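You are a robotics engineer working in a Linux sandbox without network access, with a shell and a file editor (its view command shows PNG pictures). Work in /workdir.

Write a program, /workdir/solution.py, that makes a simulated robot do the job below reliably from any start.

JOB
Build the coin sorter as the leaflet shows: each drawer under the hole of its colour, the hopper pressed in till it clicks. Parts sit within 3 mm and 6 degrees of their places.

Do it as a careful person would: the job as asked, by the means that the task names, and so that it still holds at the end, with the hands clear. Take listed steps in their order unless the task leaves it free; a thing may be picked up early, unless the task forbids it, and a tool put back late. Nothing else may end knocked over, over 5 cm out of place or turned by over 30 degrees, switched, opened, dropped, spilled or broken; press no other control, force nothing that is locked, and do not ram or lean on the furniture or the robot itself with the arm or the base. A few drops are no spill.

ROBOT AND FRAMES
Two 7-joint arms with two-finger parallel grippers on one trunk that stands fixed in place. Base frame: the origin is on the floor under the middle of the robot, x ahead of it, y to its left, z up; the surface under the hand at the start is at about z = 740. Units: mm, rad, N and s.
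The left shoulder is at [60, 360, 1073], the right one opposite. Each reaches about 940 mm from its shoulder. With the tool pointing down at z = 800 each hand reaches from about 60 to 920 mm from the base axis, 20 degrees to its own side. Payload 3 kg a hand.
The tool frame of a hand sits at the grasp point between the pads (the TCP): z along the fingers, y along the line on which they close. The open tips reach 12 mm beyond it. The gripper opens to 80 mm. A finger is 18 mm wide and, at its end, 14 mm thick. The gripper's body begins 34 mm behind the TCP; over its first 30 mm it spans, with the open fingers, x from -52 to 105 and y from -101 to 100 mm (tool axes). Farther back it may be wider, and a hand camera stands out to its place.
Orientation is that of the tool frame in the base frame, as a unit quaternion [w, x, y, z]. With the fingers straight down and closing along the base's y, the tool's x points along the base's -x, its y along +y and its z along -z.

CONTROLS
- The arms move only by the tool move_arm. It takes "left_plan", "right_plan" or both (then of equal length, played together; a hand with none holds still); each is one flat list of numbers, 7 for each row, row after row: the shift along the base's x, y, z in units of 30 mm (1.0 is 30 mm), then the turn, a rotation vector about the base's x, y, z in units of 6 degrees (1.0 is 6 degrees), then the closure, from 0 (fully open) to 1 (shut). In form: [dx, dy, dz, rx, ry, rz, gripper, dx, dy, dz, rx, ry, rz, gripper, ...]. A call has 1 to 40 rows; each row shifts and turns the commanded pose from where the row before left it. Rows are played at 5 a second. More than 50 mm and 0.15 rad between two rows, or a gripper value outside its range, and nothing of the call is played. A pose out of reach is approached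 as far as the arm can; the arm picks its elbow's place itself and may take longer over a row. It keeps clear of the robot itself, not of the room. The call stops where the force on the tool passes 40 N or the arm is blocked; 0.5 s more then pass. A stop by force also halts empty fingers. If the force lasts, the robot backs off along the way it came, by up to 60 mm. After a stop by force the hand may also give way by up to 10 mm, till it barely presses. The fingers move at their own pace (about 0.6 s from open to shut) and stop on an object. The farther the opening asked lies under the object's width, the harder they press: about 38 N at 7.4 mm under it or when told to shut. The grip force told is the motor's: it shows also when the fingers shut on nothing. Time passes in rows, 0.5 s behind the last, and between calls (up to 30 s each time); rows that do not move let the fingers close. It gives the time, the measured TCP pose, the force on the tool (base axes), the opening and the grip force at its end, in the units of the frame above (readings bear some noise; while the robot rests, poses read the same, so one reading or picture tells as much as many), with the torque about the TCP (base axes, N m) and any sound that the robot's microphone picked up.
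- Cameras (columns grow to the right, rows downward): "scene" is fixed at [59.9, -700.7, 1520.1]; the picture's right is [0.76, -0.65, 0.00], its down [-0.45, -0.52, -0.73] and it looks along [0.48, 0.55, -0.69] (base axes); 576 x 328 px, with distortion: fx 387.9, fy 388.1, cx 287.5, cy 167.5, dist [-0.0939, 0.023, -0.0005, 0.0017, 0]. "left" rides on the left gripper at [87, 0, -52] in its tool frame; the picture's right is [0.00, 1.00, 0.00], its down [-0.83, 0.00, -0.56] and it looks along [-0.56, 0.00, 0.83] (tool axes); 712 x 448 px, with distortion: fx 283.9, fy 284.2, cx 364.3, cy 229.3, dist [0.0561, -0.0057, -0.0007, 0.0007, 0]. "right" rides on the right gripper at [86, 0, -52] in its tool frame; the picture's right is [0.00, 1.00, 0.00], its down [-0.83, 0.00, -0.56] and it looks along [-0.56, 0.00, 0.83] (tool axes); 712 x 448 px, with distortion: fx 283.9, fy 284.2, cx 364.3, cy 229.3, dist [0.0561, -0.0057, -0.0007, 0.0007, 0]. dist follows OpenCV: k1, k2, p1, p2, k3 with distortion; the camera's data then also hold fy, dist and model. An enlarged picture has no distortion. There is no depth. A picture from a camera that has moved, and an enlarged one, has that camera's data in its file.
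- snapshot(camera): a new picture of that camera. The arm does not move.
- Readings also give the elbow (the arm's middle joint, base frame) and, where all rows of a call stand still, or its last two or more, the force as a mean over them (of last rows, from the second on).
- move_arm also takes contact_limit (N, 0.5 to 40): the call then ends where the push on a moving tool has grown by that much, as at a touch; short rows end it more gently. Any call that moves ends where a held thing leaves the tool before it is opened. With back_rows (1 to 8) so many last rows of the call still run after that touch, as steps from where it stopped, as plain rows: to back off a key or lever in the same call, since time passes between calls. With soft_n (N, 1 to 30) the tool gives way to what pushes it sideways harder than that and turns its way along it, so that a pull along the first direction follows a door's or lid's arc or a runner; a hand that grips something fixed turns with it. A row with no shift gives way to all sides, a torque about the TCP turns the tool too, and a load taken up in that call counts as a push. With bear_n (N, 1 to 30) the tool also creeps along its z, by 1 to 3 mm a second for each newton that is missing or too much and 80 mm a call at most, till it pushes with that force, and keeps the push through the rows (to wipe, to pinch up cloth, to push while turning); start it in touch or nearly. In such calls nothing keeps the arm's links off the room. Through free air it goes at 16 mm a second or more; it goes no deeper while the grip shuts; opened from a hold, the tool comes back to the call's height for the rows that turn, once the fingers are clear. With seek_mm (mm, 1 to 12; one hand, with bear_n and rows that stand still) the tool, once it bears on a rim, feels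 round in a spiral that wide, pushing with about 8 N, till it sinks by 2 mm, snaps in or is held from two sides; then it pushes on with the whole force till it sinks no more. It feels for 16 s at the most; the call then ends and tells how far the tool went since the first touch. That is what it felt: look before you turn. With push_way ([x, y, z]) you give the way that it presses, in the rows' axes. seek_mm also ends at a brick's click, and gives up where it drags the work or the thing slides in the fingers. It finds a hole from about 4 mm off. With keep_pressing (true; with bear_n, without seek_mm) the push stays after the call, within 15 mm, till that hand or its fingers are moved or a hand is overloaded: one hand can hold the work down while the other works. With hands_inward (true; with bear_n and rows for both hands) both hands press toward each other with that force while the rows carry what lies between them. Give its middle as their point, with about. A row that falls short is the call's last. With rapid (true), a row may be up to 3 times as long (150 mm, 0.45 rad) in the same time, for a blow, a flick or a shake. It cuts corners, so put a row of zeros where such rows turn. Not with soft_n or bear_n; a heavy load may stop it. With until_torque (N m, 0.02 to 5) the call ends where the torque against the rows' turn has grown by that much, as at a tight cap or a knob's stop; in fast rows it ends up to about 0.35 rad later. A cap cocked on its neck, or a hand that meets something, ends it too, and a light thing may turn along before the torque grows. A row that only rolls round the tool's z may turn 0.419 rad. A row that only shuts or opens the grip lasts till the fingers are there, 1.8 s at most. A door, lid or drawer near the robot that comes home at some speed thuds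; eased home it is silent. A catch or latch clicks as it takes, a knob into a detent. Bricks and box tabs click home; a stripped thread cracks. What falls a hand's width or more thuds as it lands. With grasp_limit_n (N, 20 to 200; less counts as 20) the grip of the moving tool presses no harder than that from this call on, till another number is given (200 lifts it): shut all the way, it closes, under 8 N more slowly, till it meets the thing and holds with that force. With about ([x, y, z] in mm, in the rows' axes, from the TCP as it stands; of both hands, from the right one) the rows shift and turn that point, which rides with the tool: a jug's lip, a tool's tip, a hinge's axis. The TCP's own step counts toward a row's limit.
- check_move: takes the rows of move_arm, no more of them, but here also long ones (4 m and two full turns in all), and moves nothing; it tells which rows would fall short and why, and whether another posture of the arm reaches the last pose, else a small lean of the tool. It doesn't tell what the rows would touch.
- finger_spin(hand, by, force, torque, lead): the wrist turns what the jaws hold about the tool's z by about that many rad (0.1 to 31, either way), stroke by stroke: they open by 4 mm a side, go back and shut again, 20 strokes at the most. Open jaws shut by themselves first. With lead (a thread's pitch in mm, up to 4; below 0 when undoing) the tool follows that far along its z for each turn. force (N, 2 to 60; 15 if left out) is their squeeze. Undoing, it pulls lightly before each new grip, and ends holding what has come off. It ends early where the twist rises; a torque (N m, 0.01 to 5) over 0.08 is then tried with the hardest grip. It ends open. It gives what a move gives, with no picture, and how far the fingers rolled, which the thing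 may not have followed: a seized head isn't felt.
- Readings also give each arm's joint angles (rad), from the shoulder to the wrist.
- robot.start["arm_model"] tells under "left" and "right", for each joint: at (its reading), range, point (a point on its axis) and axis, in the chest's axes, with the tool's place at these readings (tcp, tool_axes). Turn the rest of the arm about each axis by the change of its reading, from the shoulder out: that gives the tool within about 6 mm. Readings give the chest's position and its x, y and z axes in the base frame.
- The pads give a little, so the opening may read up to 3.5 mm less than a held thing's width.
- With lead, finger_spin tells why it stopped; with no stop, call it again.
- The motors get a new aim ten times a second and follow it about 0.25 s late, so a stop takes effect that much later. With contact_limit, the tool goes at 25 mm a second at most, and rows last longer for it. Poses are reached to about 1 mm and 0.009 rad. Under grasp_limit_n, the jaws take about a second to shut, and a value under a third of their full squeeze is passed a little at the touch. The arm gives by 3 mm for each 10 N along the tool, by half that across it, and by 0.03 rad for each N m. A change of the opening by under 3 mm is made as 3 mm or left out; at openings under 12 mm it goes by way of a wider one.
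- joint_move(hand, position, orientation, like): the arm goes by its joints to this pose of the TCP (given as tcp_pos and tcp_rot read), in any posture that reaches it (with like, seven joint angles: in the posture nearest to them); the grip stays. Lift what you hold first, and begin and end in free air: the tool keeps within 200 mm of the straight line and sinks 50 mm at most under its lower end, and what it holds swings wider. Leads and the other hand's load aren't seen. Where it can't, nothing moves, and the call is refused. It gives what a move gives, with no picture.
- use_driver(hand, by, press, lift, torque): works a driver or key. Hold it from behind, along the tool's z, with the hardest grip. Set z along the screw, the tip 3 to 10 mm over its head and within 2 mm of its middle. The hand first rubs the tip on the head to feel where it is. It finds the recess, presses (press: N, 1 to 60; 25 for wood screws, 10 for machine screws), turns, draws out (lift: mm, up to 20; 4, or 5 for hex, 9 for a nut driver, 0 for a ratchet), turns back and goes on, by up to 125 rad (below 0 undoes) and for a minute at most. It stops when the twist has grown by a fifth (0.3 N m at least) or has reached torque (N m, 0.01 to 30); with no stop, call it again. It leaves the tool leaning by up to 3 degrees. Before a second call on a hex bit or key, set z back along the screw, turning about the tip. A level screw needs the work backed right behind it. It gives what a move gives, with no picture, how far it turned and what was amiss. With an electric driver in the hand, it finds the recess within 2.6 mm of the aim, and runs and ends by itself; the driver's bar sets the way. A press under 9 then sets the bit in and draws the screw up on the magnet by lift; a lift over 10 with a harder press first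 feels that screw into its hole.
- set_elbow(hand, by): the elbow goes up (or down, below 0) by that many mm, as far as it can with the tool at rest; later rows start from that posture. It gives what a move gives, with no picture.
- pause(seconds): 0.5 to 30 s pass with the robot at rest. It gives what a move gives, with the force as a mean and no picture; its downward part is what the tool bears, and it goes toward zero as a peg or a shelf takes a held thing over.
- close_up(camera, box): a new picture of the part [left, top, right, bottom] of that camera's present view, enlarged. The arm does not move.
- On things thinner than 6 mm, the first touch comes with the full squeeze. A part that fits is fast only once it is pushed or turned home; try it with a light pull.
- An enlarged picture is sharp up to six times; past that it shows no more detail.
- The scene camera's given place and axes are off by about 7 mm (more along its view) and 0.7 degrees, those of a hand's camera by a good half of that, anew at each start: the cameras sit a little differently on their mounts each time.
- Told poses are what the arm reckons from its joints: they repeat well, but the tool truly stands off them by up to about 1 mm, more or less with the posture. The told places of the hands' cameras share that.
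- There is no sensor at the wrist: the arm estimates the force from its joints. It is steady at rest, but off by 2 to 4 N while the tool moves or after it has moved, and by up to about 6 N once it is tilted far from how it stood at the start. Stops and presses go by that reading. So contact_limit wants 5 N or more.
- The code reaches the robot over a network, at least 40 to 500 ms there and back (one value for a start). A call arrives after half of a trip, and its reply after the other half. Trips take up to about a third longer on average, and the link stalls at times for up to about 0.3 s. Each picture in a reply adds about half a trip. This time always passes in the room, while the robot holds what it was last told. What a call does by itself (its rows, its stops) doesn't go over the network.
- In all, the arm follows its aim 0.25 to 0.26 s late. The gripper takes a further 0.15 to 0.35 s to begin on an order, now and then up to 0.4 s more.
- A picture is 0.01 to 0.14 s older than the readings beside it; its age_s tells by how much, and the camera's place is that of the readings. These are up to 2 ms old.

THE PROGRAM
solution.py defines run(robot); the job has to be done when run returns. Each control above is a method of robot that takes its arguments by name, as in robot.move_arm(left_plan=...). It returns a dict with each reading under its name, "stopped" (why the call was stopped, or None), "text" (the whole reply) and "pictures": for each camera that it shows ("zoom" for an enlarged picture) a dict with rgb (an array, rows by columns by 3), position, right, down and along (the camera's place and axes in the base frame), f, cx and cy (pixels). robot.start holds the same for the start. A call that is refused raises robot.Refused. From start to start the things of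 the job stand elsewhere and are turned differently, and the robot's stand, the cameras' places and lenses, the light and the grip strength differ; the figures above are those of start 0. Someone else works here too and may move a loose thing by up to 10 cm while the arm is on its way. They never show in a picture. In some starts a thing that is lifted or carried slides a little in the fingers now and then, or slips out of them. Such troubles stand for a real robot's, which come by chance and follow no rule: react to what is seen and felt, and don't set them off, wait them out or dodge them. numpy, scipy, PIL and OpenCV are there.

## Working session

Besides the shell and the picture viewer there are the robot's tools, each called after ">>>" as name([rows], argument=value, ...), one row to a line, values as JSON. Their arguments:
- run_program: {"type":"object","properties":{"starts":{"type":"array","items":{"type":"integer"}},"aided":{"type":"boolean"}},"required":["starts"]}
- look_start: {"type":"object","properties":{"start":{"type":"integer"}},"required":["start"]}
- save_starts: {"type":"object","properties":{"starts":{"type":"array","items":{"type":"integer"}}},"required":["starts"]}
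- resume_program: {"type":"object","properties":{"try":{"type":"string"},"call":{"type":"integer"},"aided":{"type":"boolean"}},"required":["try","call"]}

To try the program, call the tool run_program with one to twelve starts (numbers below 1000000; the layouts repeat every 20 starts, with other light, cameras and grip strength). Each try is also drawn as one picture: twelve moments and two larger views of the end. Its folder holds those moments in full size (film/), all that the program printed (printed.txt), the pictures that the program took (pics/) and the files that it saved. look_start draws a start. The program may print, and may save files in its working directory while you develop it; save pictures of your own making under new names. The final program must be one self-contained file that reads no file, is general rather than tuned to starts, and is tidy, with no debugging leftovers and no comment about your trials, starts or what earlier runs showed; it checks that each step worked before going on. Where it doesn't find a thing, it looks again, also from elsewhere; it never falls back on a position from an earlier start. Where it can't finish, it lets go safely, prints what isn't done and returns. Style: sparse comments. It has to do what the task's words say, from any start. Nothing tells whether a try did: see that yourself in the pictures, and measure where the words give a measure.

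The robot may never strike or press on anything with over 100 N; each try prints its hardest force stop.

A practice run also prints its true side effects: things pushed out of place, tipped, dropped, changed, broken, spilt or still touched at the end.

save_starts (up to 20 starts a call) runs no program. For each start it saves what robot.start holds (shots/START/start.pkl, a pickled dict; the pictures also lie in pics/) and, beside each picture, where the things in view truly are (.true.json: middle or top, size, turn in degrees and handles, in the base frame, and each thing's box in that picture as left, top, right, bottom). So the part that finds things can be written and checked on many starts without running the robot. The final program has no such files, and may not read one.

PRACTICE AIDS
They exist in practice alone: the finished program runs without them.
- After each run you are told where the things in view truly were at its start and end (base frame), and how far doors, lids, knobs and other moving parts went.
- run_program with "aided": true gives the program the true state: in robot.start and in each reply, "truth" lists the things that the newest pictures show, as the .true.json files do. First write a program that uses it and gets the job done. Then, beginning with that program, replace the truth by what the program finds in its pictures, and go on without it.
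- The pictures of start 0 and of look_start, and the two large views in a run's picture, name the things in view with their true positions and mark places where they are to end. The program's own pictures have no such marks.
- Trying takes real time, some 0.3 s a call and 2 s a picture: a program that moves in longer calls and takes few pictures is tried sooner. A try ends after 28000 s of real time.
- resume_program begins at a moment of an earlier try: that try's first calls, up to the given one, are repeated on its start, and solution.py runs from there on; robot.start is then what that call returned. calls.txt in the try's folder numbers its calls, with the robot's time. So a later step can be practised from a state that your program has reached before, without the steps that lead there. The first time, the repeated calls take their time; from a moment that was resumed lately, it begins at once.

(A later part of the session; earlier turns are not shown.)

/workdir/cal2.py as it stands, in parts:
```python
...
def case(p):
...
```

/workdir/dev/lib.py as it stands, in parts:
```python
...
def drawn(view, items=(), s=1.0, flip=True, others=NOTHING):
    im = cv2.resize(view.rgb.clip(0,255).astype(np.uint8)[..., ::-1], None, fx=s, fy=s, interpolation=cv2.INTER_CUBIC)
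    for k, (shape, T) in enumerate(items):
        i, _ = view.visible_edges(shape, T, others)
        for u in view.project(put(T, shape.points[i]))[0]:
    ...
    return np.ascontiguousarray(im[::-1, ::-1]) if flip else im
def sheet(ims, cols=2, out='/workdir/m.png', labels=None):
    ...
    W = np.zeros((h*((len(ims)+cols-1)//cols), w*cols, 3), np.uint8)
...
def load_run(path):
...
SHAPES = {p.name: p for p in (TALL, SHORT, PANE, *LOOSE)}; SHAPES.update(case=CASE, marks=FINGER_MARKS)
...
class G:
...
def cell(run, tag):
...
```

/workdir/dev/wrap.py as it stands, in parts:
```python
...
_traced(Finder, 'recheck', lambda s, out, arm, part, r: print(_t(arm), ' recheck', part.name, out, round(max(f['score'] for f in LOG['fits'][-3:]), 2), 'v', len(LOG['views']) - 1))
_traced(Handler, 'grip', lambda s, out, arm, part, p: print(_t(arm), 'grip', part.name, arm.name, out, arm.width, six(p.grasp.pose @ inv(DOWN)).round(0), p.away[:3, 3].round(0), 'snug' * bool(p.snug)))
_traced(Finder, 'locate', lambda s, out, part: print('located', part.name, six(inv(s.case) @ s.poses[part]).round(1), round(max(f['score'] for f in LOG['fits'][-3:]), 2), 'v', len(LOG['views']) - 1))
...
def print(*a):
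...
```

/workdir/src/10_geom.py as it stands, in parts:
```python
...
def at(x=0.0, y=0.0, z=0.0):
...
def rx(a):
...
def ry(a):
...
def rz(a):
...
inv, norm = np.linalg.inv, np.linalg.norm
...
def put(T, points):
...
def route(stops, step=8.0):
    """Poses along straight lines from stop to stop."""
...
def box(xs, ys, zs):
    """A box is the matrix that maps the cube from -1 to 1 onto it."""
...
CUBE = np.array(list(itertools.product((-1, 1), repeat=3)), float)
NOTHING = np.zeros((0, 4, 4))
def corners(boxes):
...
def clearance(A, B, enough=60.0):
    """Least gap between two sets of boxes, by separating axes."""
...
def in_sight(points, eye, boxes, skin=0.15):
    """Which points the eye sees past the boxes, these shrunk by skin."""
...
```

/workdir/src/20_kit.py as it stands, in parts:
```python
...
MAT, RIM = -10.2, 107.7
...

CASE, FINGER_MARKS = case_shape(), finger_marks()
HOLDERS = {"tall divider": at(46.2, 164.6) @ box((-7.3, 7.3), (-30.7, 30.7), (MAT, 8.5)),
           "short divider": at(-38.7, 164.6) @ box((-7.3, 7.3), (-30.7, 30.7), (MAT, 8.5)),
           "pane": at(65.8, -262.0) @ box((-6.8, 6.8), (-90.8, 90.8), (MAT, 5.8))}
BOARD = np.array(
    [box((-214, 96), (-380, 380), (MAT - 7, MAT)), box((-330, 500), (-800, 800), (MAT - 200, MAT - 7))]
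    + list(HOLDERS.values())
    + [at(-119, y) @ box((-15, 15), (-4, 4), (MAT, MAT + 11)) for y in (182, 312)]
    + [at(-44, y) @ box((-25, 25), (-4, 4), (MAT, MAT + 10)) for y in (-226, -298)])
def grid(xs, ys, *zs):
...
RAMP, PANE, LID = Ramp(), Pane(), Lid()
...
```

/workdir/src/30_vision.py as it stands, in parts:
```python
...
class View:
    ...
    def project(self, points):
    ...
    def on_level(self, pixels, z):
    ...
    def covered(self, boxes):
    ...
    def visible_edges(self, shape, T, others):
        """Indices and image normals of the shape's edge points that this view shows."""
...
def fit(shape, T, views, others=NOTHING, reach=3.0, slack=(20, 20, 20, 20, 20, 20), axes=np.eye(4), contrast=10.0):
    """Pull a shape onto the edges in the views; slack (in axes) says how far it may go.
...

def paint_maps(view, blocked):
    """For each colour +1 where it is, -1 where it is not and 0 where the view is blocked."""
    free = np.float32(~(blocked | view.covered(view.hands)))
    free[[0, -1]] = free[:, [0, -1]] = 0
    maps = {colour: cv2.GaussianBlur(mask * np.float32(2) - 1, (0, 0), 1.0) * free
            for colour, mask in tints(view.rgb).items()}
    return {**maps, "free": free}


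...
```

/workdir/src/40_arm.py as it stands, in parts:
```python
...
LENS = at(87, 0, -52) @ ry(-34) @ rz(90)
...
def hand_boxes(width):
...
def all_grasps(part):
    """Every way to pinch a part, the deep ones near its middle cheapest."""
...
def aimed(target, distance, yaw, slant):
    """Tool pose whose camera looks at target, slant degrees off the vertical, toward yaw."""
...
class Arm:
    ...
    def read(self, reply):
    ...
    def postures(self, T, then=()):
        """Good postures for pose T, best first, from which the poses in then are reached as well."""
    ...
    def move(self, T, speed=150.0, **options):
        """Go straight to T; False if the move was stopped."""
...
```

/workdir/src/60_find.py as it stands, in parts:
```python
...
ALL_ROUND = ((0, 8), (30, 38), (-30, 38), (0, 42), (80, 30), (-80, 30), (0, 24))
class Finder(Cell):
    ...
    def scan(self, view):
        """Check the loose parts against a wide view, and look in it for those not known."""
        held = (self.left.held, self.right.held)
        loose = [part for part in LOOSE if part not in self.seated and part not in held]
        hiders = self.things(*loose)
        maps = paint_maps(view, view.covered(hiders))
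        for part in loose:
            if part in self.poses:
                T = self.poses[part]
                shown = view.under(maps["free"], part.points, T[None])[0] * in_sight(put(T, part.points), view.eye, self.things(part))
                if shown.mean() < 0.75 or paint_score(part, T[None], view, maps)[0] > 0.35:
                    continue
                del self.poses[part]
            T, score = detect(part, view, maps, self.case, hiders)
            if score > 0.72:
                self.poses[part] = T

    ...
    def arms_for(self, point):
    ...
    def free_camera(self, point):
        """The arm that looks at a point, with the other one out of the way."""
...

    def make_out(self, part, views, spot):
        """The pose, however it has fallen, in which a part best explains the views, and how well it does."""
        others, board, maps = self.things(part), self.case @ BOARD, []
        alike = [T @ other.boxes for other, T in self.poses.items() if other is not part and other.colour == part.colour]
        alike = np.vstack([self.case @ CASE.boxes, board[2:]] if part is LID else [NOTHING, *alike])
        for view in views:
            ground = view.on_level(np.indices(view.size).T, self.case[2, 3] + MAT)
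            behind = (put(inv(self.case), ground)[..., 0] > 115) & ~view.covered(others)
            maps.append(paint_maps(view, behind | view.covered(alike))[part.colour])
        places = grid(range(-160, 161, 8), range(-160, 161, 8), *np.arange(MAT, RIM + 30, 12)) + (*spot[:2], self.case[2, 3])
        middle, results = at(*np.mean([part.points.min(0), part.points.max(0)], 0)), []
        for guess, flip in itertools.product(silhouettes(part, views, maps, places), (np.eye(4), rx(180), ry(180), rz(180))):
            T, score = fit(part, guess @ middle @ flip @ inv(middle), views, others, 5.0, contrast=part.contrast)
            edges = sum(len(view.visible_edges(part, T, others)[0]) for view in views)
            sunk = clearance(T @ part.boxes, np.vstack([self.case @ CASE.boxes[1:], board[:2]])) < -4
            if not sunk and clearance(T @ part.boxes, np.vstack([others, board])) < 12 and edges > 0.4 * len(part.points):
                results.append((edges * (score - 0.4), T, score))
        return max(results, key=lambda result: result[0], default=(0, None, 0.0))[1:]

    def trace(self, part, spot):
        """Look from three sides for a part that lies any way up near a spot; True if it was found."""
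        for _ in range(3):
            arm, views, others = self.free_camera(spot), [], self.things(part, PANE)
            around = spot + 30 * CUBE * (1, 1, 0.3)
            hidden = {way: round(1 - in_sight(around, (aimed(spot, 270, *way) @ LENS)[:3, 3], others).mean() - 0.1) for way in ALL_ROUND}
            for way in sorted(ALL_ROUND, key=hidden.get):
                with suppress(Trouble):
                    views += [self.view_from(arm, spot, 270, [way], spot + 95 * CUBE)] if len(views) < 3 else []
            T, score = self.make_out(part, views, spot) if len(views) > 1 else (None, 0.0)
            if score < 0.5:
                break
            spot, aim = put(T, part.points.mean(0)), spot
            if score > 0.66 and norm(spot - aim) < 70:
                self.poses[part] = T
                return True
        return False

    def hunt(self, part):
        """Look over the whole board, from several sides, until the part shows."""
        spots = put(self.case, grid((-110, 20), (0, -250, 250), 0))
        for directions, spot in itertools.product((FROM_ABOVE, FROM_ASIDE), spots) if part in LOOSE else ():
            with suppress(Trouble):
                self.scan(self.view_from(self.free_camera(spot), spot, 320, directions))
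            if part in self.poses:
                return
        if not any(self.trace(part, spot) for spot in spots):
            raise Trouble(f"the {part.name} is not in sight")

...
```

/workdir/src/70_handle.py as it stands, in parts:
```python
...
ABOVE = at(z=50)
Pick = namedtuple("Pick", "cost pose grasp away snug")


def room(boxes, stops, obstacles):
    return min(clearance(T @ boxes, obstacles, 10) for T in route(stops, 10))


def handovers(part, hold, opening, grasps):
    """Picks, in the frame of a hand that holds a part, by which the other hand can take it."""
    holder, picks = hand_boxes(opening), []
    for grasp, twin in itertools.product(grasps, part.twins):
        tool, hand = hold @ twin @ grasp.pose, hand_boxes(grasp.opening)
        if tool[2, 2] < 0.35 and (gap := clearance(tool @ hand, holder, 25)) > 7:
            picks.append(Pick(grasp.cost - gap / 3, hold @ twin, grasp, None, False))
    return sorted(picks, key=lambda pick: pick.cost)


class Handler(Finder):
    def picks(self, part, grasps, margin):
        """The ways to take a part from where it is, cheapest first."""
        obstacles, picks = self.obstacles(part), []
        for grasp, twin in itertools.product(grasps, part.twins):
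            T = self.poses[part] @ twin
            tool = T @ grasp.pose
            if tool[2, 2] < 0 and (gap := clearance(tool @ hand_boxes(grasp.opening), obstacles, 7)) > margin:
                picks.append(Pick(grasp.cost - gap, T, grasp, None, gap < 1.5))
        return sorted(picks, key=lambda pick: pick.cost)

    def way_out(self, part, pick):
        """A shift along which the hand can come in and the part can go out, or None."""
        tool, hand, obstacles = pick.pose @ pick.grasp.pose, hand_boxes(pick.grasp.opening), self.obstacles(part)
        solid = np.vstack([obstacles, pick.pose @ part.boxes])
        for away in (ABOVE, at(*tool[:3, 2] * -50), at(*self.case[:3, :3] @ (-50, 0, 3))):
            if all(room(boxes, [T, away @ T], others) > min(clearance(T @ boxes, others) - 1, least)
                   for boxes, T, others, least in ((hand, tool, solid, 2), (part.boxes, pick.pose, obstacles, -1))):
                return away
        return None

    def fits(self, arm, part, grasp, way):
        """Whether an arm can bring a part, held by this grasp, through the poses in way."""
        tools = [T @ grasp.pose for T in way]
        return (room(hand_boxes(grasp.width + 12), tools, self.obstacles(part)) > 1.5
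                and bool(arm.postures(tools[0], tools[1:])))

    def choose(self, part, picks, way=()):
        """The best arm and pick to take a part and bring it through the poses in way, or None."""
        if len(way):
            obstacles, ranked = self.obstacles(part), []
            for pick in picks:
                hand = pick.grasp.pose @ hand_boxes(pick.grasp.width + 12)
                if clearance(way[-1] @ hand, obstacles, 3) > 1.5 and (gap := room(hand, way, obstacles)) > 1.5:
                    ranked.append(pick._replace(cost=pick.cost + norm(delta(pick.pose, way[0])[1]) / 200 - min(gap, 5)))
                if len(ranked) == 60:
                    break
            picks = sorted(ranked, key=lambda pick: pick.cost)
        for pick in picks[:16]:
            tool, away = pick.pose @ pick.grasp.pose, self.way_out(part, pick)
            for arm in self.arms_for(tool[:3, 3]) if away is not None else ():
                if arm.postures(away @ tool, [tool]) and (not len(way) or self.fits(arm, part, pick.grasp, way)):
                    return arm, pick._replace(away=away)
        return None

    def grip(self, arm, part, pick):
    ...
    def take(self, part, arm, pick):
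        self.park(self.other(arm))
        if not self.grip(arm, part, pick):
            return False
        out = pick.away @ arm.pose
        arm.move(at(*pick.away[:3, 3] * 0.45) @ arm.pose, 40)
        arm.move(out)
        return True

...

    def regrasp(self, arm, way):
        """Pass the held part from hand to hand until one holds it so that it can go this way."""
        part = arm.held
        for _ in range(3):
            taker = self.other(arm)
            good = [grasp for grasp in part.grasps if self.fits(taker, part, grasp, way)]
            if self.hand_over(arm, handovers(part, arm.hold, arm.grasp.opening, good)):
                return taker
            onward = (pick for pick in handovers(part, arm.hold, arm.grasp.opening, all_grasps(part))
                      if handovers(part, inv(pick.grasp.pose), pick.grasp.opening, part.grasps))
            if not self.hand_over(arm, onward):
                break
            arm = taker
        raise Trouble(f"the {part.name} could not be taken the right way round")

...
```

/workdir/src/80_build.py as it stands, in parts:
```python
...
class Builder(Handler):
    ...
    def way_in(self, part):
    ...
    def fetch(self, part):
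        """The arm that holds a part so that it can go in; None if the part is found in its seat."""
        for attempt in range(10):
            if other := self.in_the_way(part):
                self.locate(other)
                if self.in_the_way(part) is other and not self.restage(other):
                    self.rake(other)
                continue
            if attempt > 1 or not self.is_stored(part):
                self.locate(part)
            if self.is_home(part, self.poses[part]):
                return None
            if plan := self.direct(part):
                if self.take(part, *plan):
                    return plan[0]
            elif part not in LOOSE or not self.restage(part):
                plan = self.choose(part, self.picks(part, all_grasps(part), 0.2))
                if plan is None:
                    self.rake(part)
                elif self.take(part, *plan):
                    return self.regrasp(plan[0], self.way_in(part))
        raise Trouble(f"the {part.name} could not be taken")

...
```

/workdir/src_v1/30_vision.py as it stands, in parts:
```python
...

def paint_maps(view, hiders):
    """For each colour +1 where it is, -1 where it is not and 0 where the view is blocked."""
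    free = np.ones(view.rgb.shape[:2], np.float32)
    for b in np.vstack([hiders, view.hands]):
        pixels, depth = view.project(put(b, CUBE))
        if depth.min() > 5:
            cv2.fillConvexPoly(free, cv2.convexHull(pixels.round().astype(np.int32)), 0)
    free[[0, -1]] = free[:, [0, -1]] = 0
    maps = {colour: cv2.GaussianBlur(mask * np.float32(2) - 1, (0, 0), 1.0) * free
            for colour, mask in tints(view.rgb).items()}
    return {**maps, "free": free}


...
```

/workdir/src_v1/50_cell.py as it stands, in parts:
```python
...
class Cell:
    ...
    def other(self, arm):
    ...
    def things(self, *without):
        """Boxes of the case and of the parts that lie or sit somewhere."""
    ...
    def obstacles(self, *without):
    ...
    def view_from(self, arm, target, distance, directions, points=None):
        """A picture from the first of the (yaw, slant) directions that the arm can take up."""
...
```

```bash
cd /workdir && for s in 42 49; do ./dbg 027_start$s 30; echo; done; ./dbg 027_start53 1000 | head -12; cat > /tmp/a.py <<'E'
exec(open('/workdir/dev/lib.py').read())
log,V=load_run('runs/027_start53')
o=log['outs'][0]
sheet([cv2.resize(drawn(V[k]),None,fx=.7,fy=.7) for k in o['views']],3)
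E
python3 /tmp/a.py
```

```text
t78 recheck tall divider True 0.97 v 14
t85 recheck tall divider True 0.99 v 15
t87 grip tall divider left True 3.6 [-19 0 -17 -95 0 153.] [0 0 50.] 
t96 INJECTED drop tall divider [46 165 135.]
t98 MISHAP the tall divider slipped out of the hand v 16
 make_out tall divider (array([46., 164., 42.]), array([-0.02, 0 , 1.])) 0.71 v [17, 18, 19]
located tall divider [45 164.5 82.4 0.9 -1.3 -90.2] 0.3 v 19
t128 recheck tall divider True 0.73 v 20
t135 recheck tall divider True 0.97 v 21
t137 grip tall divider left True 3.6 [-19 0 -17 -95 0 153.] [0 0 50.] 
t156 gauge tall divider 2 off [-7.8 0.1 124.4 0 0 -0.4] dr [-0.5 0.4 0.] hold [-2.1 2.1 -0.7] sc 0.92 v 24
t166 gauge tall divider 2 off [-1.8 0.4 65.6 0 0 0.1] dr [-0.8 0.3 0.2] hold [-2.1 2 -0.7] sc 0.8 v 26
t179 gauge tall divider 2 off [0 -0.4 -0.6 0 -0.1 0.2] dr [-0.6 0.7 0.4] hold [-2.1 2 -0.7] sc 0.7 v 28
t194 INSPECT tall divider True 0.71 [-0.1 -0.2 0 0.1 -0.3 0.2] v 29
DONE

t75 recheck tall divider True 1.0 v 14
t81 recheck tall divider True 1.0 v 15
t83 grip tall divider left True 3.6 [-19 0 -17 -95 0 153.] [0 0 50.] 
t91 INJECTED drop tall divider [46 165 133.]
t94 MISHAP the tall divider slipped out of the hand v 16
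 make_out tall divider (array([46., 172., 40.]), array([0 , 0.32, 0.95])) 0.77 v [17, 18, 19]
located tall divider [45.4 184.8 77.5 -14.6 14.4 89.7] 0.77 v 19
t122 recheck tall divider True 0.94 v 20
t127 recheck tall divider True 0.9 v 21
t130 grip tall divider left True 50.7 [0 0 -31 24 24 -88.] [25 14 41.] 
t131 HANDOVER from left False
t138 gauge tall divider 1 off [-147.8 0 144.3 -68.7 73.4 89.8] dr [0 0 0.] hold [-0.7 1 3.8] sc 0.71 v 22
t138 SLID tall divider [-0.9 0.6 3.3] 0.71 v 22
t145 recheck tall divider True 1.0 v 23
t153 recheck tall divider True 0.98 v 24
t154 grip tall divider right True 3.6 [0 0 -70 0 -180 -0.] [15 -78 -4.] 
t161 HANDOVER from left True
t171 recheck tall divider True 0.99 v 26
t180 recheck tall divider True 0.99 v 27
t182 grip tall divider left True 3.6 [-19 0 -17 -95 0 153.] [36 68 22.] 
t188 HANDOVER from right True
t200 gauge tall divider 2 off [-10.9 0.3 126.1 -0.1 0 0.4] dr [0.1 0.3 0.1] hold [1 -0.4 0.2] sc 0.9 v 30
t204 gauge tall divider 2 off [-8.1 -0.1 124.6 -0.1 -0.1 -0.1] dr [-0.1 0.3 0.1] hold [0.9 -0.3 0.3] sc 0.88 v 32
t213 gauge tall divider 2 off [-0.2 -0.2 64.3 0 0 0.1] dr [-0.1 0.3 0.5] hold [0.9 -0.3 0.3] sc 0.82 v 34
t225 gauge tall divider 2 off [0.5 -0.3 -0.3 0.1 0.3 0.1] dr [0.2 0 0.2] hold [0.9 -0.3 0.3] sc 0.69 v 36
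t239 INSPECT tall divider True 0.77 [-0.1 0.1 -0.9 0.1 0.2 0.1] v 37
DONE

t87 recheck tall divider True 0.99 v 14
t97 recheck tall divider True 0.97 v 15
t100 grip tall divider left True 3.7 [-19 0 -17 -95 0 153.] [0 0 50.] 
t110 INJECTED drop tall divider [45 166 145.]
t113 MISHAP the tall divider slipped out of the hand v 16
 make_out tall divider (array([60., 146., 29.]), array([0.02, -0.67, 0.75])) 0.35 v [17, 18, 19]
 make_out tall divider (array([-281., -143., 20.]), array([0.01, -0.91, 0.42])) 0.39 v [20, 21, 22]
 make_out tall divider (array([-283., -324., 27.]), array([-0.01, 0.61, -0.79])) 0.53 v [23, 24, 25]
 make_out tall divider (array([-372., -484., 6.]), array([0.22, 0.85, -0.48])) 0.1 v [26, 27, 28]
 make_out tall divider (array([75., 164., 10.]), array([0.26, 0.95, -0.17])) 0.51 v [29, 30, 31]
 make_out tall divider (array([49., 148., 34.]), array([-0.02, -0.66, 0.75])) 0.59 v [32, 33, 34]
 make_out tall divider (array([60., 149., 27.]), array([0.12, -0.74, 0.66])) 0.35 v [35, 36, 37]
```

View /workdir/m.png

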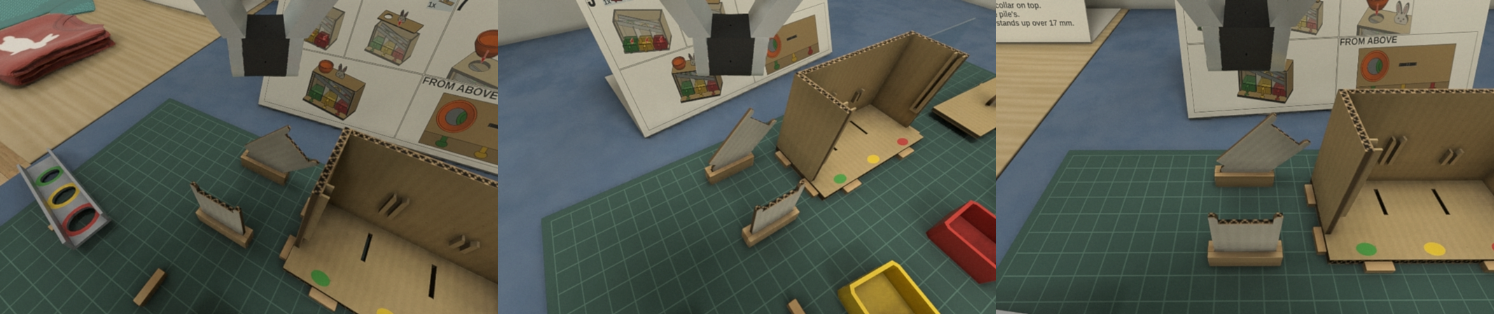

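```bash
cd /workdir && cat >> dev/lib.py <<'E'
def redo(run, k, log=None, V=None):
    if log is None: log, V = load_run('/workdir/runs/' + run)
    o = log['outs'][k]; c = redo.c = getattr(redo, 'c', None) or cell('024_start6', 'prepared')
    c.case, c.poses, c.seated = o['case'], {SHAPES[n]: T for n, T in o['poses'].items()}, [SHAPES[n] for n in o['seated']]
    return c, SHAPES[o['name']], [V[i] for i in o['views']], o
def crop(view, point, items=(), r=90, s=2, image=None, others=NOTHING):
    im = drawn(view, items, s, flip=False, others=others) if image is None else cv2.cvtColor(cv2.resize((image * 127 + 128).astype(np.uint8), None, fx=s, fy=s), cv2.COLOR_GRAY2BGR)
    u, d = view.project(point); h = int(r * view.f / d * s)
    return cv2.resize(cv2.getRectSubPix(im, (2 * h, 2 * h), tuple(float(x) for x in u * s)), (300, 300))[::-1, ::-1].copy()
E
cat > /tmp/a.py <<'E'
exec(open('/workdir/dev/lib.py').read())
log,V=load_run('runs/027_start53')
_s=silhouettes
def silhouettes(part, views, maps, places):
    global M,G; M=maps; G=_s(part,views,maps,places); return G
ims=[]
for k in (0,5):
    c,part,views,o=redo('',k,log,V)
    T,sc=c.make_out(part,views,o['spot']); p=np.array([693,2,791.])
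    for g in G: print(put(g,(0,0,-43.5))-p, g[:3,1], g[:3,2])
    print(sc)
    ims+=[crop(v,p,[(part,G[0]),(part,T)],r=75) for v in views]+[crop(v,p,image=m,r=75) for v,m in zip(views,M)]
sheet(ims,6)
E
python3 /tmp/a.py
```

```text
[ 18.67  -7.7  -17.69] [-0.83 -0.06  0.56] [ 0.29 -0.9   0.33]
[ 24.2   -7.12 -20.07] [ 0.92  0.06 -0.38] [ 0.14 -0.97  0.18]
[ 19.55  -4.69 -16.62] [ 0.84  0.18 -0.51] [-0.03  0.95  0.3 ]
[ 23.42  -3.96 -22.15] [ 0.74  0.16 -0.66] [-0.    0.97  0.23]
[10.55 -2.73 -4.56] [-0.84  0.28  0.46] [ 0.14 -0.71  0.69]
[ 21.07  -2.71 -18.95] [ 0.78  0.39 -0.48] [-0.16  0.87  0.46]
[ 15.9   -6.23 -12.87] [-0.92  0.04  0.39] [ 0.2  -0.81  0.56]
[ 23.46  -7.36 -21.7 ] [ 0.92  0.19 -0.33] [ 0.18 -0.98 -0.07]
0.35046303
[10.21 -2.96 -5.18] [-0.9   0.19  0.39] [ 0.14 -0.72  0.68]
[ 9.95 -3.19 -6.44] [-0.99  0.09  0.11] [ 0.02 -0.7   0.71]
[12.85 -3.82 -9.67] [ 0.97 -0.06 -0.24] [ 0.05 -0.9   0.43]
[11.45 -4.28 -3.22] [-0.84  0.08  0.53] [ 0.27 -0.8   0.54]
[ 17.03  -7.62 -13.98] [-0.86 -0.01  0.51] [ 0.29 -0.83  0.47]
[11.79 -8.34 -6.87] [-0.86 -0.09  0.5 ] [ 0.32 -0.85  0.41]
[ 15.01  -7.85 -19.37] [ 0.87  0.21 -0.45] [ 0.22 -0.98 -0.02]
[ 15.57  -1.8  -18.4 ] [ 0.92  0.24 -0.31] [-0.1   0.91  0.4 ]
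0.5992476
```

View /workdir/m.png

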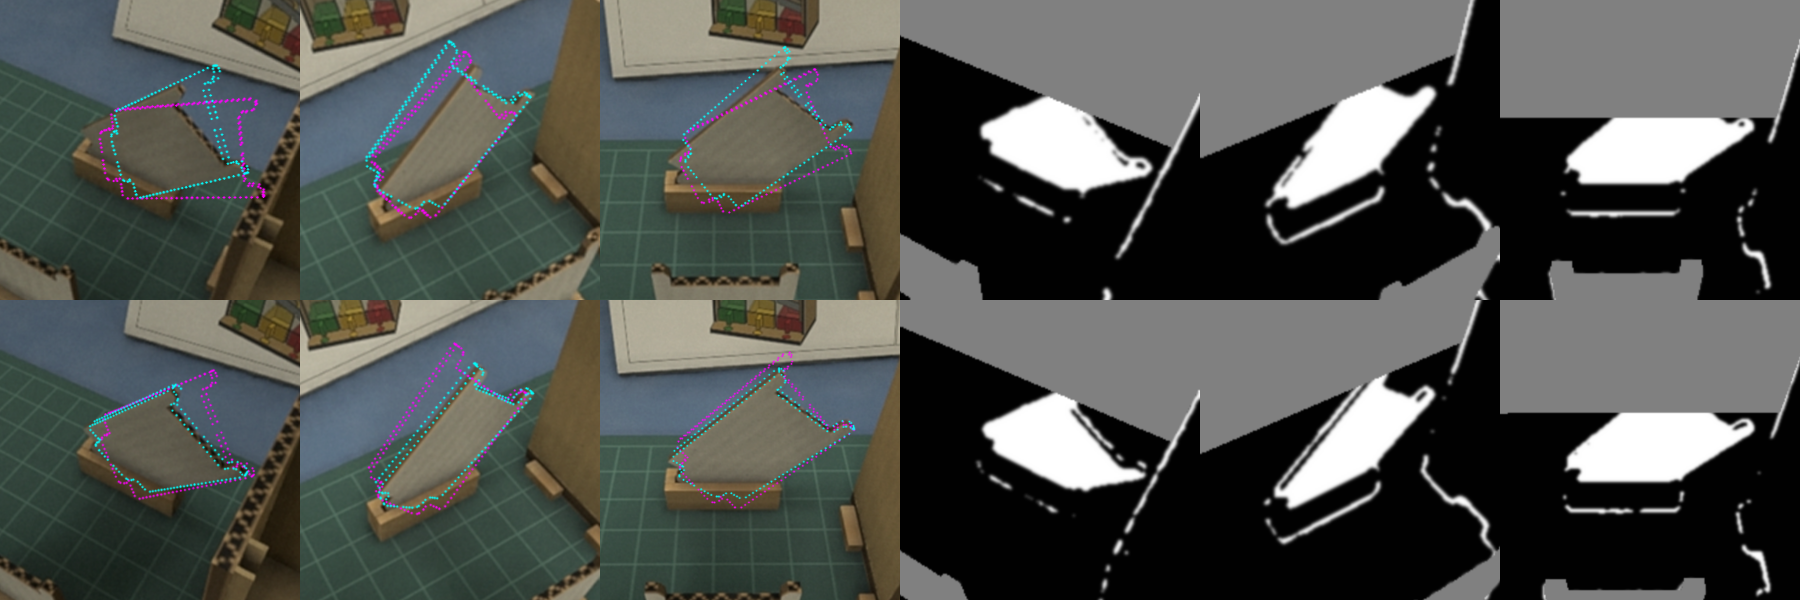

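```bash
cd /workdir && python3 - <<'E'
F='src/60_find.py'
s=open(F).read()
a,b=s.index("    def make_out("),s.index("    def trace(")
s=s[:a]+'''    def evidence(self, part, view):
        """+1 where a view shows the part's colour, -1 where the part cannot be, 0 where it cannot tell."""
        others = {other: T @ other.boxes for other, T in self.poses.items() if other is not part}
        alike = [boxes for other, boxes in others.items() if other.colour == part.colour]
        small = [self.case @ BOARD[2:], *[boxes for other, boxes in others.items() if other is not LID and other.opaque]]
        if part is LID:
            alike = [self.case @ CASE.boxes, self.case @ BOARD[2:]]
        ground = view.on_level(np.indices(view.size).T, self.case[2, 3] + MAT)
        behind = (put(inv(self.case), ground)[..., 0] > 115) & ~view.covered(self.case @ CASE.boxes)
        image = paint_maps(view, NOTHING)[part.colour]
        return image.clip(view.covered(np.vstack(small)) - np.float32(1), ~(behind | view.covered(np.vstack([NOTHING, *alike]))))

    def make_out(self, part, views, spot):
        """The pose, however it has fallen, in which a part best explains the views, and how well it does."""
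        board, results = self.case @ BOARD, []
        others = np.vstack([self.things(part, PANE), board[2:]])
        places = grid(range(-160, 161, 8), range(-160, 161, 8), *np.arange(MAT, RIM + 30, 12)) + (*spot[:2], self.case[2, 3])
        guesses = silhouettes(part, views, [self.evidence(part, view) for view in views], places)
        middle = at(*np.mean([part.points.min(0), part.points.max(0)], 0))
        for guess, flip in itertools.product(guesses, (np.eye(4), rx(180), ry(180), rz(180))):
            T, score = fit(part, guess @ middle @ flip @ inv(middle), views, others, 7.0, contrast=7.0)
            edges = sum(len(view.visible_edges(part, T, others)[0]) for view in views)
            sunk = clearance(T @ part.boxes, np.vstack([self.case @ CASE.boxes[1:], board[:2]])) < -4
            if not sunk and clearance(T @ part.boxes, self.obstacles(part)) < 12 and edges > 0.4 * len(part.points):
                results.append((edges * (score - 0.5), T, score))
        return max(results, key=lambda result: result[0], default=(0, None, 0.0))[1:]

'''+s[b:]
s=s.replace("paint_maps(view, view.covered(hiders))","paint_maps(view, hiders)")
open(F,'w').write(s)
V='src/30_vision.py'
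s=open(V).read()
s=s.replace("def paint_maps(view, blocked):","def paint_maps(view, hiders):").replace("np.float32(~(blocked | view.covered(view.hands)))","np.float32(~view.covered(np.vstack([hiders, view.hands])))")
open(V,'w').write(s)
E
cat > dev/ro.py <<'E'
exec(open('/workdir/dev/lib.py').read())
for arg in sys.argv[1:]:
    run,*ks=arg.split(':'); log,V=load_run('runs/'+run)
    for k in (map(int,ks) if ks else range(len(log['outs']))):
        c,part,views,o=redo('',k,log,V); T,sc=c.make_out(part,views,o['spot'])
        print(run,k,part.name,round(float(sc),2),None if T is None else (put(T,(corners(part.boxes).min(0)+corners(part.boxes).max(0))/2).round(1), T[:3,2].round(2)))
E
python3 dev/ro.py 027_start53:0:1:2:4:5:6 027_start42 027_start49 & python3 dev/mo.py 'tall divider' 'short divider' pane ramp | cut -c1-60 | paste - -; wait
```

```text
027_start53 0 tall divider 0.35 (array([706.3,   1.6, 767.3]), array([-0.01, -0.98,  0.18]))
027_start53 1 tall divider 0.38 (array([678.1,   2.8, 785.9]), array([-0.39, -0.87,  0.29]))
027_start53 2 tall divider 0.58 (array([ 363.5, -486.9,  773.9]), array([-0.01,  0.84, -0.54]))
027_start53 4 tall divider 0.31 (array([708.3,   7.6, 776.8]), array([-0.08,  0.98, -0.18]))
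027_start53 5 tall divider 0.83 (array([693.7,   1.4, 791.2]), array([ 0.01, -0.67,  0.74]))
027_start53 6 tall divider 0.33 (array([710.7,   1.2, 764.6]), array([-0.04, -0.99,  0.13]))
027_start42 0 tall divider 0.89 (array([691.6, 115.4, 791.5]), array([0.02, 0.  , 1.  ]))
027_start49 0 tall divider 0.91 (array([592.6, 121.7, 793.8]), array([0.  , 0.32, 0.95]))
22 tall divider 3 0.91 [ 0.6 -0.2  0.2] tilt 82 82 t 5.1	22 short divider 3 0.88 [-0.9 -0.3 -0. ] tilt 90 90 t 4.4
22 pane 3 0.9 [-1.   0.2  0.4] tilt 89 91 t 4.7	22 ramp 3 0.93 [0.2 0.1 0.7] tilt 2 2 t 6.2
28 tall divider 3 0.8 [0.  0.5 0.6] tilt 102 102 t 5.6	28 short divider 3 0.88 [-0.3 -0.2 -0.1] tilt 51 51 t 4.9
28 pane 3 0.9 [-1.1  0.3 -0.1] tilt 88 90 t 4.0	36 tall divider 3 0.97 [-0.7  0.4 -0.5] tilt 90 90 t 3.8
36 short divider 3 0.87 [ 0.4 -0.   1.4] tilt 51 51 t 4.3	36 pane 3 0.86 [-0.4  0.2  0.4] tilt 90 90 t 3.5
36 ramp 3 0.93 [-0.4  0.2 -0.6] tilt 5 5 t 5.5	31 tall divider 3 0.89 [ 0.3 -0.8 -0.2] tilt 90 90 t 3.1
31 short divider 3 0.82 [-0.4 -0.2 -0.3] tilt 49 49 t 3.9	31 pane 3 0.91 [-0.1 -0.7  0.5] tilt 88 92 t 3.2
31 ramp 3 0.95 [-0.2  0.1 -0.6] tilt 10 9 t 5.7	
```

```bash
cd /workdir && python3 - <<'E'
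F='src/60_find.py'
s=open(F).read()
a,b=s.index("        ground = view.on_level(np.indices"),s.index("    def make_out(")
s=s[:a]+'''        image = paint_maps(view, NOTHING)[part.colour]
        patches = cv2.connectedComponents(np.uint8(image >= 0))[1]
        ground = view.on_level(np.indices(view.size).T, self.case[2, 3] + MAT)
        leaflet = (put(inv(self.case), ground)[..., 0] > 115) & (patches == patches[0, 0]) & ~view.covered(self.case @ CASE.boxes)
        unsure = np.where(image > 0, leaflet | view.covered(np.vstack([NOTHING, *alike])), view.covered(np.vstack(small)))
        return np.where(unsure, -0.1, image)

'''+s[b:]
s=s.replace("-1 where the part cannot be, 0 where it cannot tell","-1 where the part cannot be, little where it cannot tell")
open(F,'w').write(s)
E
python3 dev/ro.py 027_start53:0:1:2:4:5:6 027_start42 027_start49 & python3 dev/mo.py 'tall divider' 'short divider' pane ramp | cut -c1-60 | paste - -; wait
```

```text
027_start53 0 tall divider 0.85 (array([693.6,   1.2, 791.5]), array([ 0.  , -0.67,  0.75]))
027_start53 1 tall divider 0.24 (array([ 358.8, -280. ,  776.6]), array([-0.47,  0.83, -0.29]))
027_start53 2 tall divider 0.33 (array([ 363.9, -490.5,  775.4]), array([ 0.01, -0.84,  0.54]))
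027_start53 4 tall divider 0.33 (array([711.3,   6.7, 765.6]), array([-0.05,  0.95, -0.31]))
027_start53 5 tall divider 0.83 (array([693.7,   1.4, 791.2]), array([ 0.01, -0.67,  0.74]))
027_start53 6 tall divider 0.35 (array([711.4,  -0.9, 761.5]), array([ 0.13, -0.99, -0.01]))
027_start42 0 tall divider 0.88 (array([691.7, 115.4, 791.5]), array([0.02, 0.  , 1.  ]))
027_start49 0 tall divider 0.9 (array([592.6, 121.8, 793.9]), array([0.  , 0.32, 0.95]))
22 tall divider 3 0.91 [ 0.6 -0.2  0.2] tilt 82 82 t 5.3	22 short divider 3 0.88 [-0.9 -0.3 -0. ] tilt 90 90 t 4.3
22 pane 3 0.89 [-1.   0.2  0.4] tilt 91 91 t 3.8	22 ramp 3 0.93 [0.2 0.1 0.7] tilt 2 2 t 6.9
28 tall divider 3 0.79 [0.  0.5 0.6] tilt 102 102 t 4.7	28 short divider 3 0.88 [-0.3 -0.2 -0. ] tilt 51 51 t 5.0
28 pane 3 0.9 [-1.1  0.3 -0.1] tilt 92 90 t 5.2	36 tall divider 3 0.96 [-0.7  0.4 -0.5] tilt 90 90 t 3.6
36 short divider 3 0.88 [ 0.4 -0.   1.4] tilt 51 51 t 4.0	36 pane 3 0.86 [-0.4  0.2  0.4] tilt 90 90 t 3.3
36 ramp 3 0.93 [-0.4  0.2 -0.6] tilt 5 5 t 5.6	31 tall divider 3 0.89 [ 0.3 -0.8 -0.2] tilt 90 90 t 2.8
31 short divider 3 0.82 [-0.4 -0.2 -0.3] tilt 49 49 t 3.9	31 pane 3 0.91 [-0.1 -0.7  0.5] tilt 92 92 t 3.1
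31 ramp 3 0.95 [-0.2  0.1 -0.6] tilt 10 9 t 5.5	
```

```bash
cd /workdir && python3 - <<'E'
def sub(f, a, b, n=1):
    s = open(f).read(); assert s.count(a) >= 1, (f, a); open(f, 'w').write(s.replace(a, b) if n == 0 else s.replace(a, b, n))
K, Vv, F, H, B, C = ['src/%s.py' % n for n in ('20_kit', '30_vision', '60_find', '70_handle', '80_build', '50_cell')]
sub(K, '''CASE, FINGER_MARKS = ''', '''def slotted(block):
    """The four walls of a holder."""
    x, y = 1 - 5 / block[0, 0], 1 - 4.6 / block[1, 1]
    return [block @ box(xs, ys, (-1, 1)) for side in (1, -1)
            for xs, ys in (((side * x, side), (-1, 1)), ((-1, 1), (side * y, side)))]


CASE, FINGER_MARKS = ''')
sub(K, "    + list(HOLDERS.values())\n", "    + [wall for block in HOLDERS.values() for wall in slotted(block)]\n")
s = open(F).read()
a, b = s.index("    def trace("), s.index("    def hunt(")
s = s[:a] + '''    def trace(self, part, spot):
        """Look from three sides for a part that lies any way up near a spot; True if it was found."""
        for turn in (0, 12, -12):
            arm, views, others = self.free_camera(spot), [], self.things(part, PANE)
            ways = [(yaw + turn, slant) for yaw, slant in ALL_ROUND]
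            ways.sort(key=lambda way: in_sight(spot + CUBE * (30, 30, 9), (aimed(spot, 260, *way) @ LENS)[:3, 3], others).mean() < 0.5)
            for way in ways:
                with suppress(Trouble):
                    views += [self.view_from(arm, spot, 260, [way], spot + (65 if turn else 95) * CUBE)] if len(views) < 3 else []
            T, score = self.make_out(part, views, spot) if len(views) > 1 else (None, 0.0)
            if score < 0.3:
                break
            spot, aim = put(T, part.points.mean(0)), spot
            if score > 0.7 and norm(spot - aim) < 70:
                self.poses[part] = T
                return True
        return False

''' + s[b:]
a, b = s.index("        guesses = silhouettes("), s.index("    def trace(")
s = s[:a] + '''        places = places[(np.abs(put(inv(board[0]), places)[:, :2]) < (1.3, 1.15)).all(1)]
        maps = [self.evidence(part, view) for view in views]
        middle = at(*np.mean([part.points.min(0), part.points.max(0)], 0))
        for guess, flip in itertools.product(silhouettes(part, views, maps, places), (np.eye(4), rx(180), ry(180), rz(180))):
            T, score = fit(part, guess @ middle @ flip @ inv(middle), views, others, 7.0, contrast=7.0)
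            edges = sum(len(view.visible_edges(part, T, others)[0]) for view in views)
            sunk = clearance(T @ part.boxes, np.vstack([self.case @ CASE.boxes[1:], board[:2]])) < -4
            floats = clearance(T @ part.boxes, self.obstacles(part)) > 12
            on_board = (np.abs(put(inv(board[0]) @ T, middle[:3, 3])[:2]) < (1.3, 1.15)).all()
            if on_board and not sunk and not floats and edges > 0.4 * len(part.points):
                results.append((edges * (score - 0.5), T, score))
        return max(results, key=lambda result: result[0], default=(0, None, 0.0))[1:]

''' + s[b:]
open(F, 'w').write(s)
s = open(H).read()
s = s.replace('Pick = namedtuple("Pick", "cost pose grasp away snug")', 'Pick = namedtuple("Pick", "cost pose grasp snug away out", defaults=(False, None, None))')
s = s.replace("hold @ twin, grasp, None, False))", "hold @ twin, grasp))").replace("T, grasp, None, gap < 1.5))", "T, grasp, gap < 1.5))")
a, b = s.index("    def way_out("), s.index("    def fits(")
s = s[:a] + '''    def with_ways(self, part, pick):
        """The pick with the shifts along which the hand comes in and the part goes out, or None."""
        tool, hand, obstacles = pick.pose @ pick.grasp.pose, hand_boxes(pick.grasp.opening), self.obstacles(part)
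        shifts = (ABOVE, at(*tool[:3, 2] * -50), at(*self.case[:3, :3] @ (-35, 0, 35)), at(*self.case[:3, :3] @ (-50, 0, 3)))

        def free(boxes, T, others, shift, least):
            return room(boxes, [T, shift @ T], others, 5) > min(clearance(T @ boxes, others) - 1, least)

        solid = np.vstack([obstacles, pick.pose @ part.boxes])
        away = next((shift for shift in shifts if free(hand, tool, solid, shift, 2)), None)
        out = next((shift for shift in shifts if free(hand, tool, obstacles, shift, 1)
                    and free(part.boxes, pick.pose, obstacles, shift, -1.5)), None)
        return None if away is None or out is None else pick._replace(away=away, out=out)

''' + s[b:]
s = s.replace('''def room(boxes, stops, obstacles):
    return min(clearance(T @ boxes, obstacles, 10) for T in route(stops, 10))''', '''def room(boxes, stops, obstacles, step=10):
    return min(clearance(T @ boxes, obstacles, 10) for T in route(stops, step))''')
s = s.replace('''        for pick in picks[:16]:
            tool, away = pick.pose @ pick.grasp.pose, self.way_out(part, pick)
            for arm in self.arms_for(tool[:3, 3]) if away is not None else ():
                if arm.postures(away @ tool, [tool]) and (not len(way) or self.fits(arm, part, pick.grasp, way)):
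                    return arm, pick._replace(away=away)
        return None
''', '''        for pick in filter(None, (self.with_ways(part, pick) for pick in picks[:40])):
            tool = pick.pose @ pick.grasp.pose
            for arm in arms or self.arms_for(tool[:3, 3]):
                if arm.postures(pick.away @ tool, [tool, pick.out @ tool]) and (not way or self.fits(arm, part, pick.grasp, way)):
                    return arm, pick
        return None
''').replace("def choose(self, part, picks, way=()):", "def choose(self, part, picks, way=(), arms=None):").replace("        if len(way):\n", "        if way:\n")
s = s.replace('''        out = pick.away @ arm.pose
        arm.move(at(*pick.away[:3, 3] * 0.45) @ arm.pose, 40)''', '''        out = pick.out @ arm.pose
        arm.move(at(*pick.out[:3, 3] * 0.45) @ arm.pose, 40)''')
s = s.replace("    def regrasp(", '''    def any_pick(self, part, way):
        """An arm and a pick that get a part into a hand at all, if possible ready for one handover."""
        picks = [pick._replace(cost=pick.cost + 3 * (not handovers(part, inv(pick.grasp.pose), pick.grasp.opening, part.grasps)))
                 for pick in self.picks(part, all_grasps(part), 0.2)[:150]]
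        arms = sorted(self.arms_for(self.poses[part][:3, 3]),
                      key=lambda arm: not any(self.fits(self.other(arm), part, grasp, way) for grasp in part.grasps[:4]))
        return self.choose(part, sorted(picks, key=lambda pick: pick.cost), arms=arms)

    def regrasp(''')
open(H, 'w').write(s)
sub(B, "self.choose(part, self.picks(part, all_grasps(part), 0.2))", "self.any_pick(part, self.way_in(part))")
sub('dev/wrap.py', "p.away[:3, 3].round(0),", "p.away[:3, 3].round(0), '' if p.out is None else p.out[:3, 3].round(0),")
E
cat > /tmp/cfg.py <<'E'
DROPS = {'tall divider': (170, 290), 'short divider': (170, 290)}; UPTO = 2
E
./mk /tmp/cfg.py dev/t3.py
```

```text
(no output)
```

>>> run_program(starts=[43,46,52])

```text
start 43: the program ran to its end; ended at 638 s after 445 calls; force stops 0; side effects: none; picture: runs/028_start43/film.png
truly, at the start (base frame, mm): tall divider middle [743.0, 116.0, 792.0], turned -90.0 degrees; short divider middle [658.0, 116.0, 784.0], turned -90.0 degrees; coin ramp middle [622.0, 212.0, 754.0], turned -26.0 degrees; front pane middle [763.0, -311.0, 786.0], turned -90.0 degrees; yellow coin drawer middle [532.0, 81.0, 761.0], turned -176.0 degrees; red coin drawer middle [597.0, -49.0, 761.0], turned 94.0 degrees; green coin drawer middle [471.0, -18.0, 759.0], turned -161.0 degrees; sorter lid middle [668.0, -294.0, 782.0], turned -99.0 degrees; coin hopper middle [524.0, -301.0, 762.0], turned -82.0 degrees; sorter case middle [697.0, -49.0, 806.0], turned -90.0 degrees
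truly, at the end (base frame, mm): tall divider middle [710.0, -18.0, 791.0], turned -180.0 degrees; short divider middle [710.0, -78.0, 783.0], turned -180.0 degrees; coin ramp middle [622.0, 212.0, 754.0], turned -26.0 degrees; front pane middle [763.0, -311.0, 786.0], turned -90.0 degrees; yellow coin drawer middle [532.0, 81.0, 761.0], turned -176.0 degrees; red coin drawer middle [596.0, -49.0, 761.0], turned 94.0 degrees; green coin drawer middle [471.0, -18.0, 759.0], turned -161.0 degrees; sorter lid middle [668.0, -294.0, 782.0], turned -99.0 degrees; coin hopper middle [524.0, -301.0, 762.0], turned -82.0 degrees; sorter case middle [697.0, -48.0, 806.0], turned -90.0 degrees; sorter kit board middle [638.0, -49.0, 753.0], turned -90.0 degrees; sorter leaflet middle [951.0, -137.0, 873.0], turned -78.0 degrees

start 46: the program ran to its end; ended at 3675 s after 2209 calls; force stops 0; side effects: none; picture: runs/028_start46/film.png
truly, at the start (base frame, mm): tall divider middle [793.0, 66.0, 792.0], turned -90.0 degrees; short divider middle [708.0, 66.0, 784.0], turned -90.0 degrees; coin ramp middle [665.0, 150.0, 760.0], turned 93.0 degrees; front pane middle [813.0, -361.0, 786.0], turned -90.0 degrees; yellow coin drawer middle [584.0, -19.0, 761.0], turned -90.0 degrees; red coin drawer middle [584.0, -99.0, 761.0], turned -90.0 degrees; green coin drawer middle [584.0, -179.0, 761.0], turned -90.0 degrees; sorter lid middle [751.0, -382.0, 780.0], turned 80.0 degrees; coin hopper middle [542.0, -307.0, 762.0], turned 48.0 degrees; sorter kit board middle [688.0, -99.0, 753.0], turned -90.0 degrees; sorter case middle [747.0, -99.0, 806.0], turned -90.0 degrees
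truly, at the end (base frame, mm): tall divider middle [759.0, -69.0, 791.0], turned 0.0 degrees; short divider middle [759.0, -128.0, 783.0], turned 0.0 degrees; coin ramp middle [665.0, 150.0, 760.0], turned 93.0 degrees; front pane middle [813.0, -361.0, 786.0], turned -90.0 degrees; yellow coin drawer middle [584.0, -19.0, 761.0], turned -90.0 degrees; red coin drawer middle [584.0, -99.0, 761.0], turned -90.0 degrees; green coin drawer middle [584.0, -179.0, 761.0], turned -90.0 degrees; sorter lid middle [751.0, -382.0, 780.0], turned 80.0 degrees; coin hopper middle [542.0, -307.0, 762.0], turned 48.0 degrees; sorter case middle [746.0, -98.0, 806.0], turned -90.0 degrees; sorter kit board middle [688.0, -99.0, 753.0], turned -90.0 degrees; sorter leaflet middle [971.0, -60.0, 873.0], turned -93.0 degrees

start 52: the program ran to its end; ended at 1848 s after 1184 calls; force stops 0; side effects: none; picture: runs/028_start52/film.png
truly, at the start (base frame, mm): tall divider middle [593.0, 66.0, 792.0], turned -90.0 degrees; short divider middle [508.0, 66.0, 784.0], turned -90.0 degrees; coin ramp middle [398.0, 193.0, 762.0], turned -141.0 degrees; front pane middle [613.0, -361.0, 786.0], turned -90.0 degrees; yellow coin drawer middle [423.0, -14.0, 761.0], turned -167.0 degrees; red coin drawer middle [411.0, -104.0, 761.0], turned -78.0 degrees; green coin drawer middle [438.0, -192.0, 761.0], turned -11.0 degrees; sorter lid middle [504.0, -361.0, 782.0], turned -90.0 degrees; coin hopper middle [404.0, -352.0, 762.0], turned -92.0 degrees; sorter case middle [547.0, -99.0, 806.0], turned -90.0 degrees; sorter kit board middle [488.0, -99.0, 753.0], turned -90.0 degrees; sorter leaflet middle [805.0, -207.0, 873.0], turned -92.0 degrees
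truly, at the end (base frame, mm): tall divider middle [561.0, -68.0, 791.0], turned 0.0 degrees; short divider middle [555.0, -129.0, 792.0], turned 0.0 degrees; coin ramp middle [398.0, 193.0, 762.0], turned -141.0 degrees; front pane middle [613.0, -361.0, 786.0], turned -90.0 degrees; yellow coin drawer middle [423.0, -14.0, 761.0], turned -167.0 degrees; red coin drawer middle [411.0, -104.0, 761.0], turned -78.0 degrees; green coin drawer middle [438.0, -192.0, 761.0], turned -11.0 degrees; sorter lid middle [504.0, -361.0, 782.0], turned -90.0 degrees; coin hopper middle [404.0, -352.0, 762.0], turned -92.0 degrees; sorter case middle [548.0, -98.0, 806.0], turned -90.0 degrees; sorter kit board middle [488.0, -99.0, 753.0], turned -90.0 degrees
2, in run
    c.install(part); checkpoint(c, part.name)
    ~~~~~~~~~^^^^^^
  File "solution.py", line 1699, in install
    raise Trouble(reason)
<run_path>.Trouble: the short divider is not in sight
```

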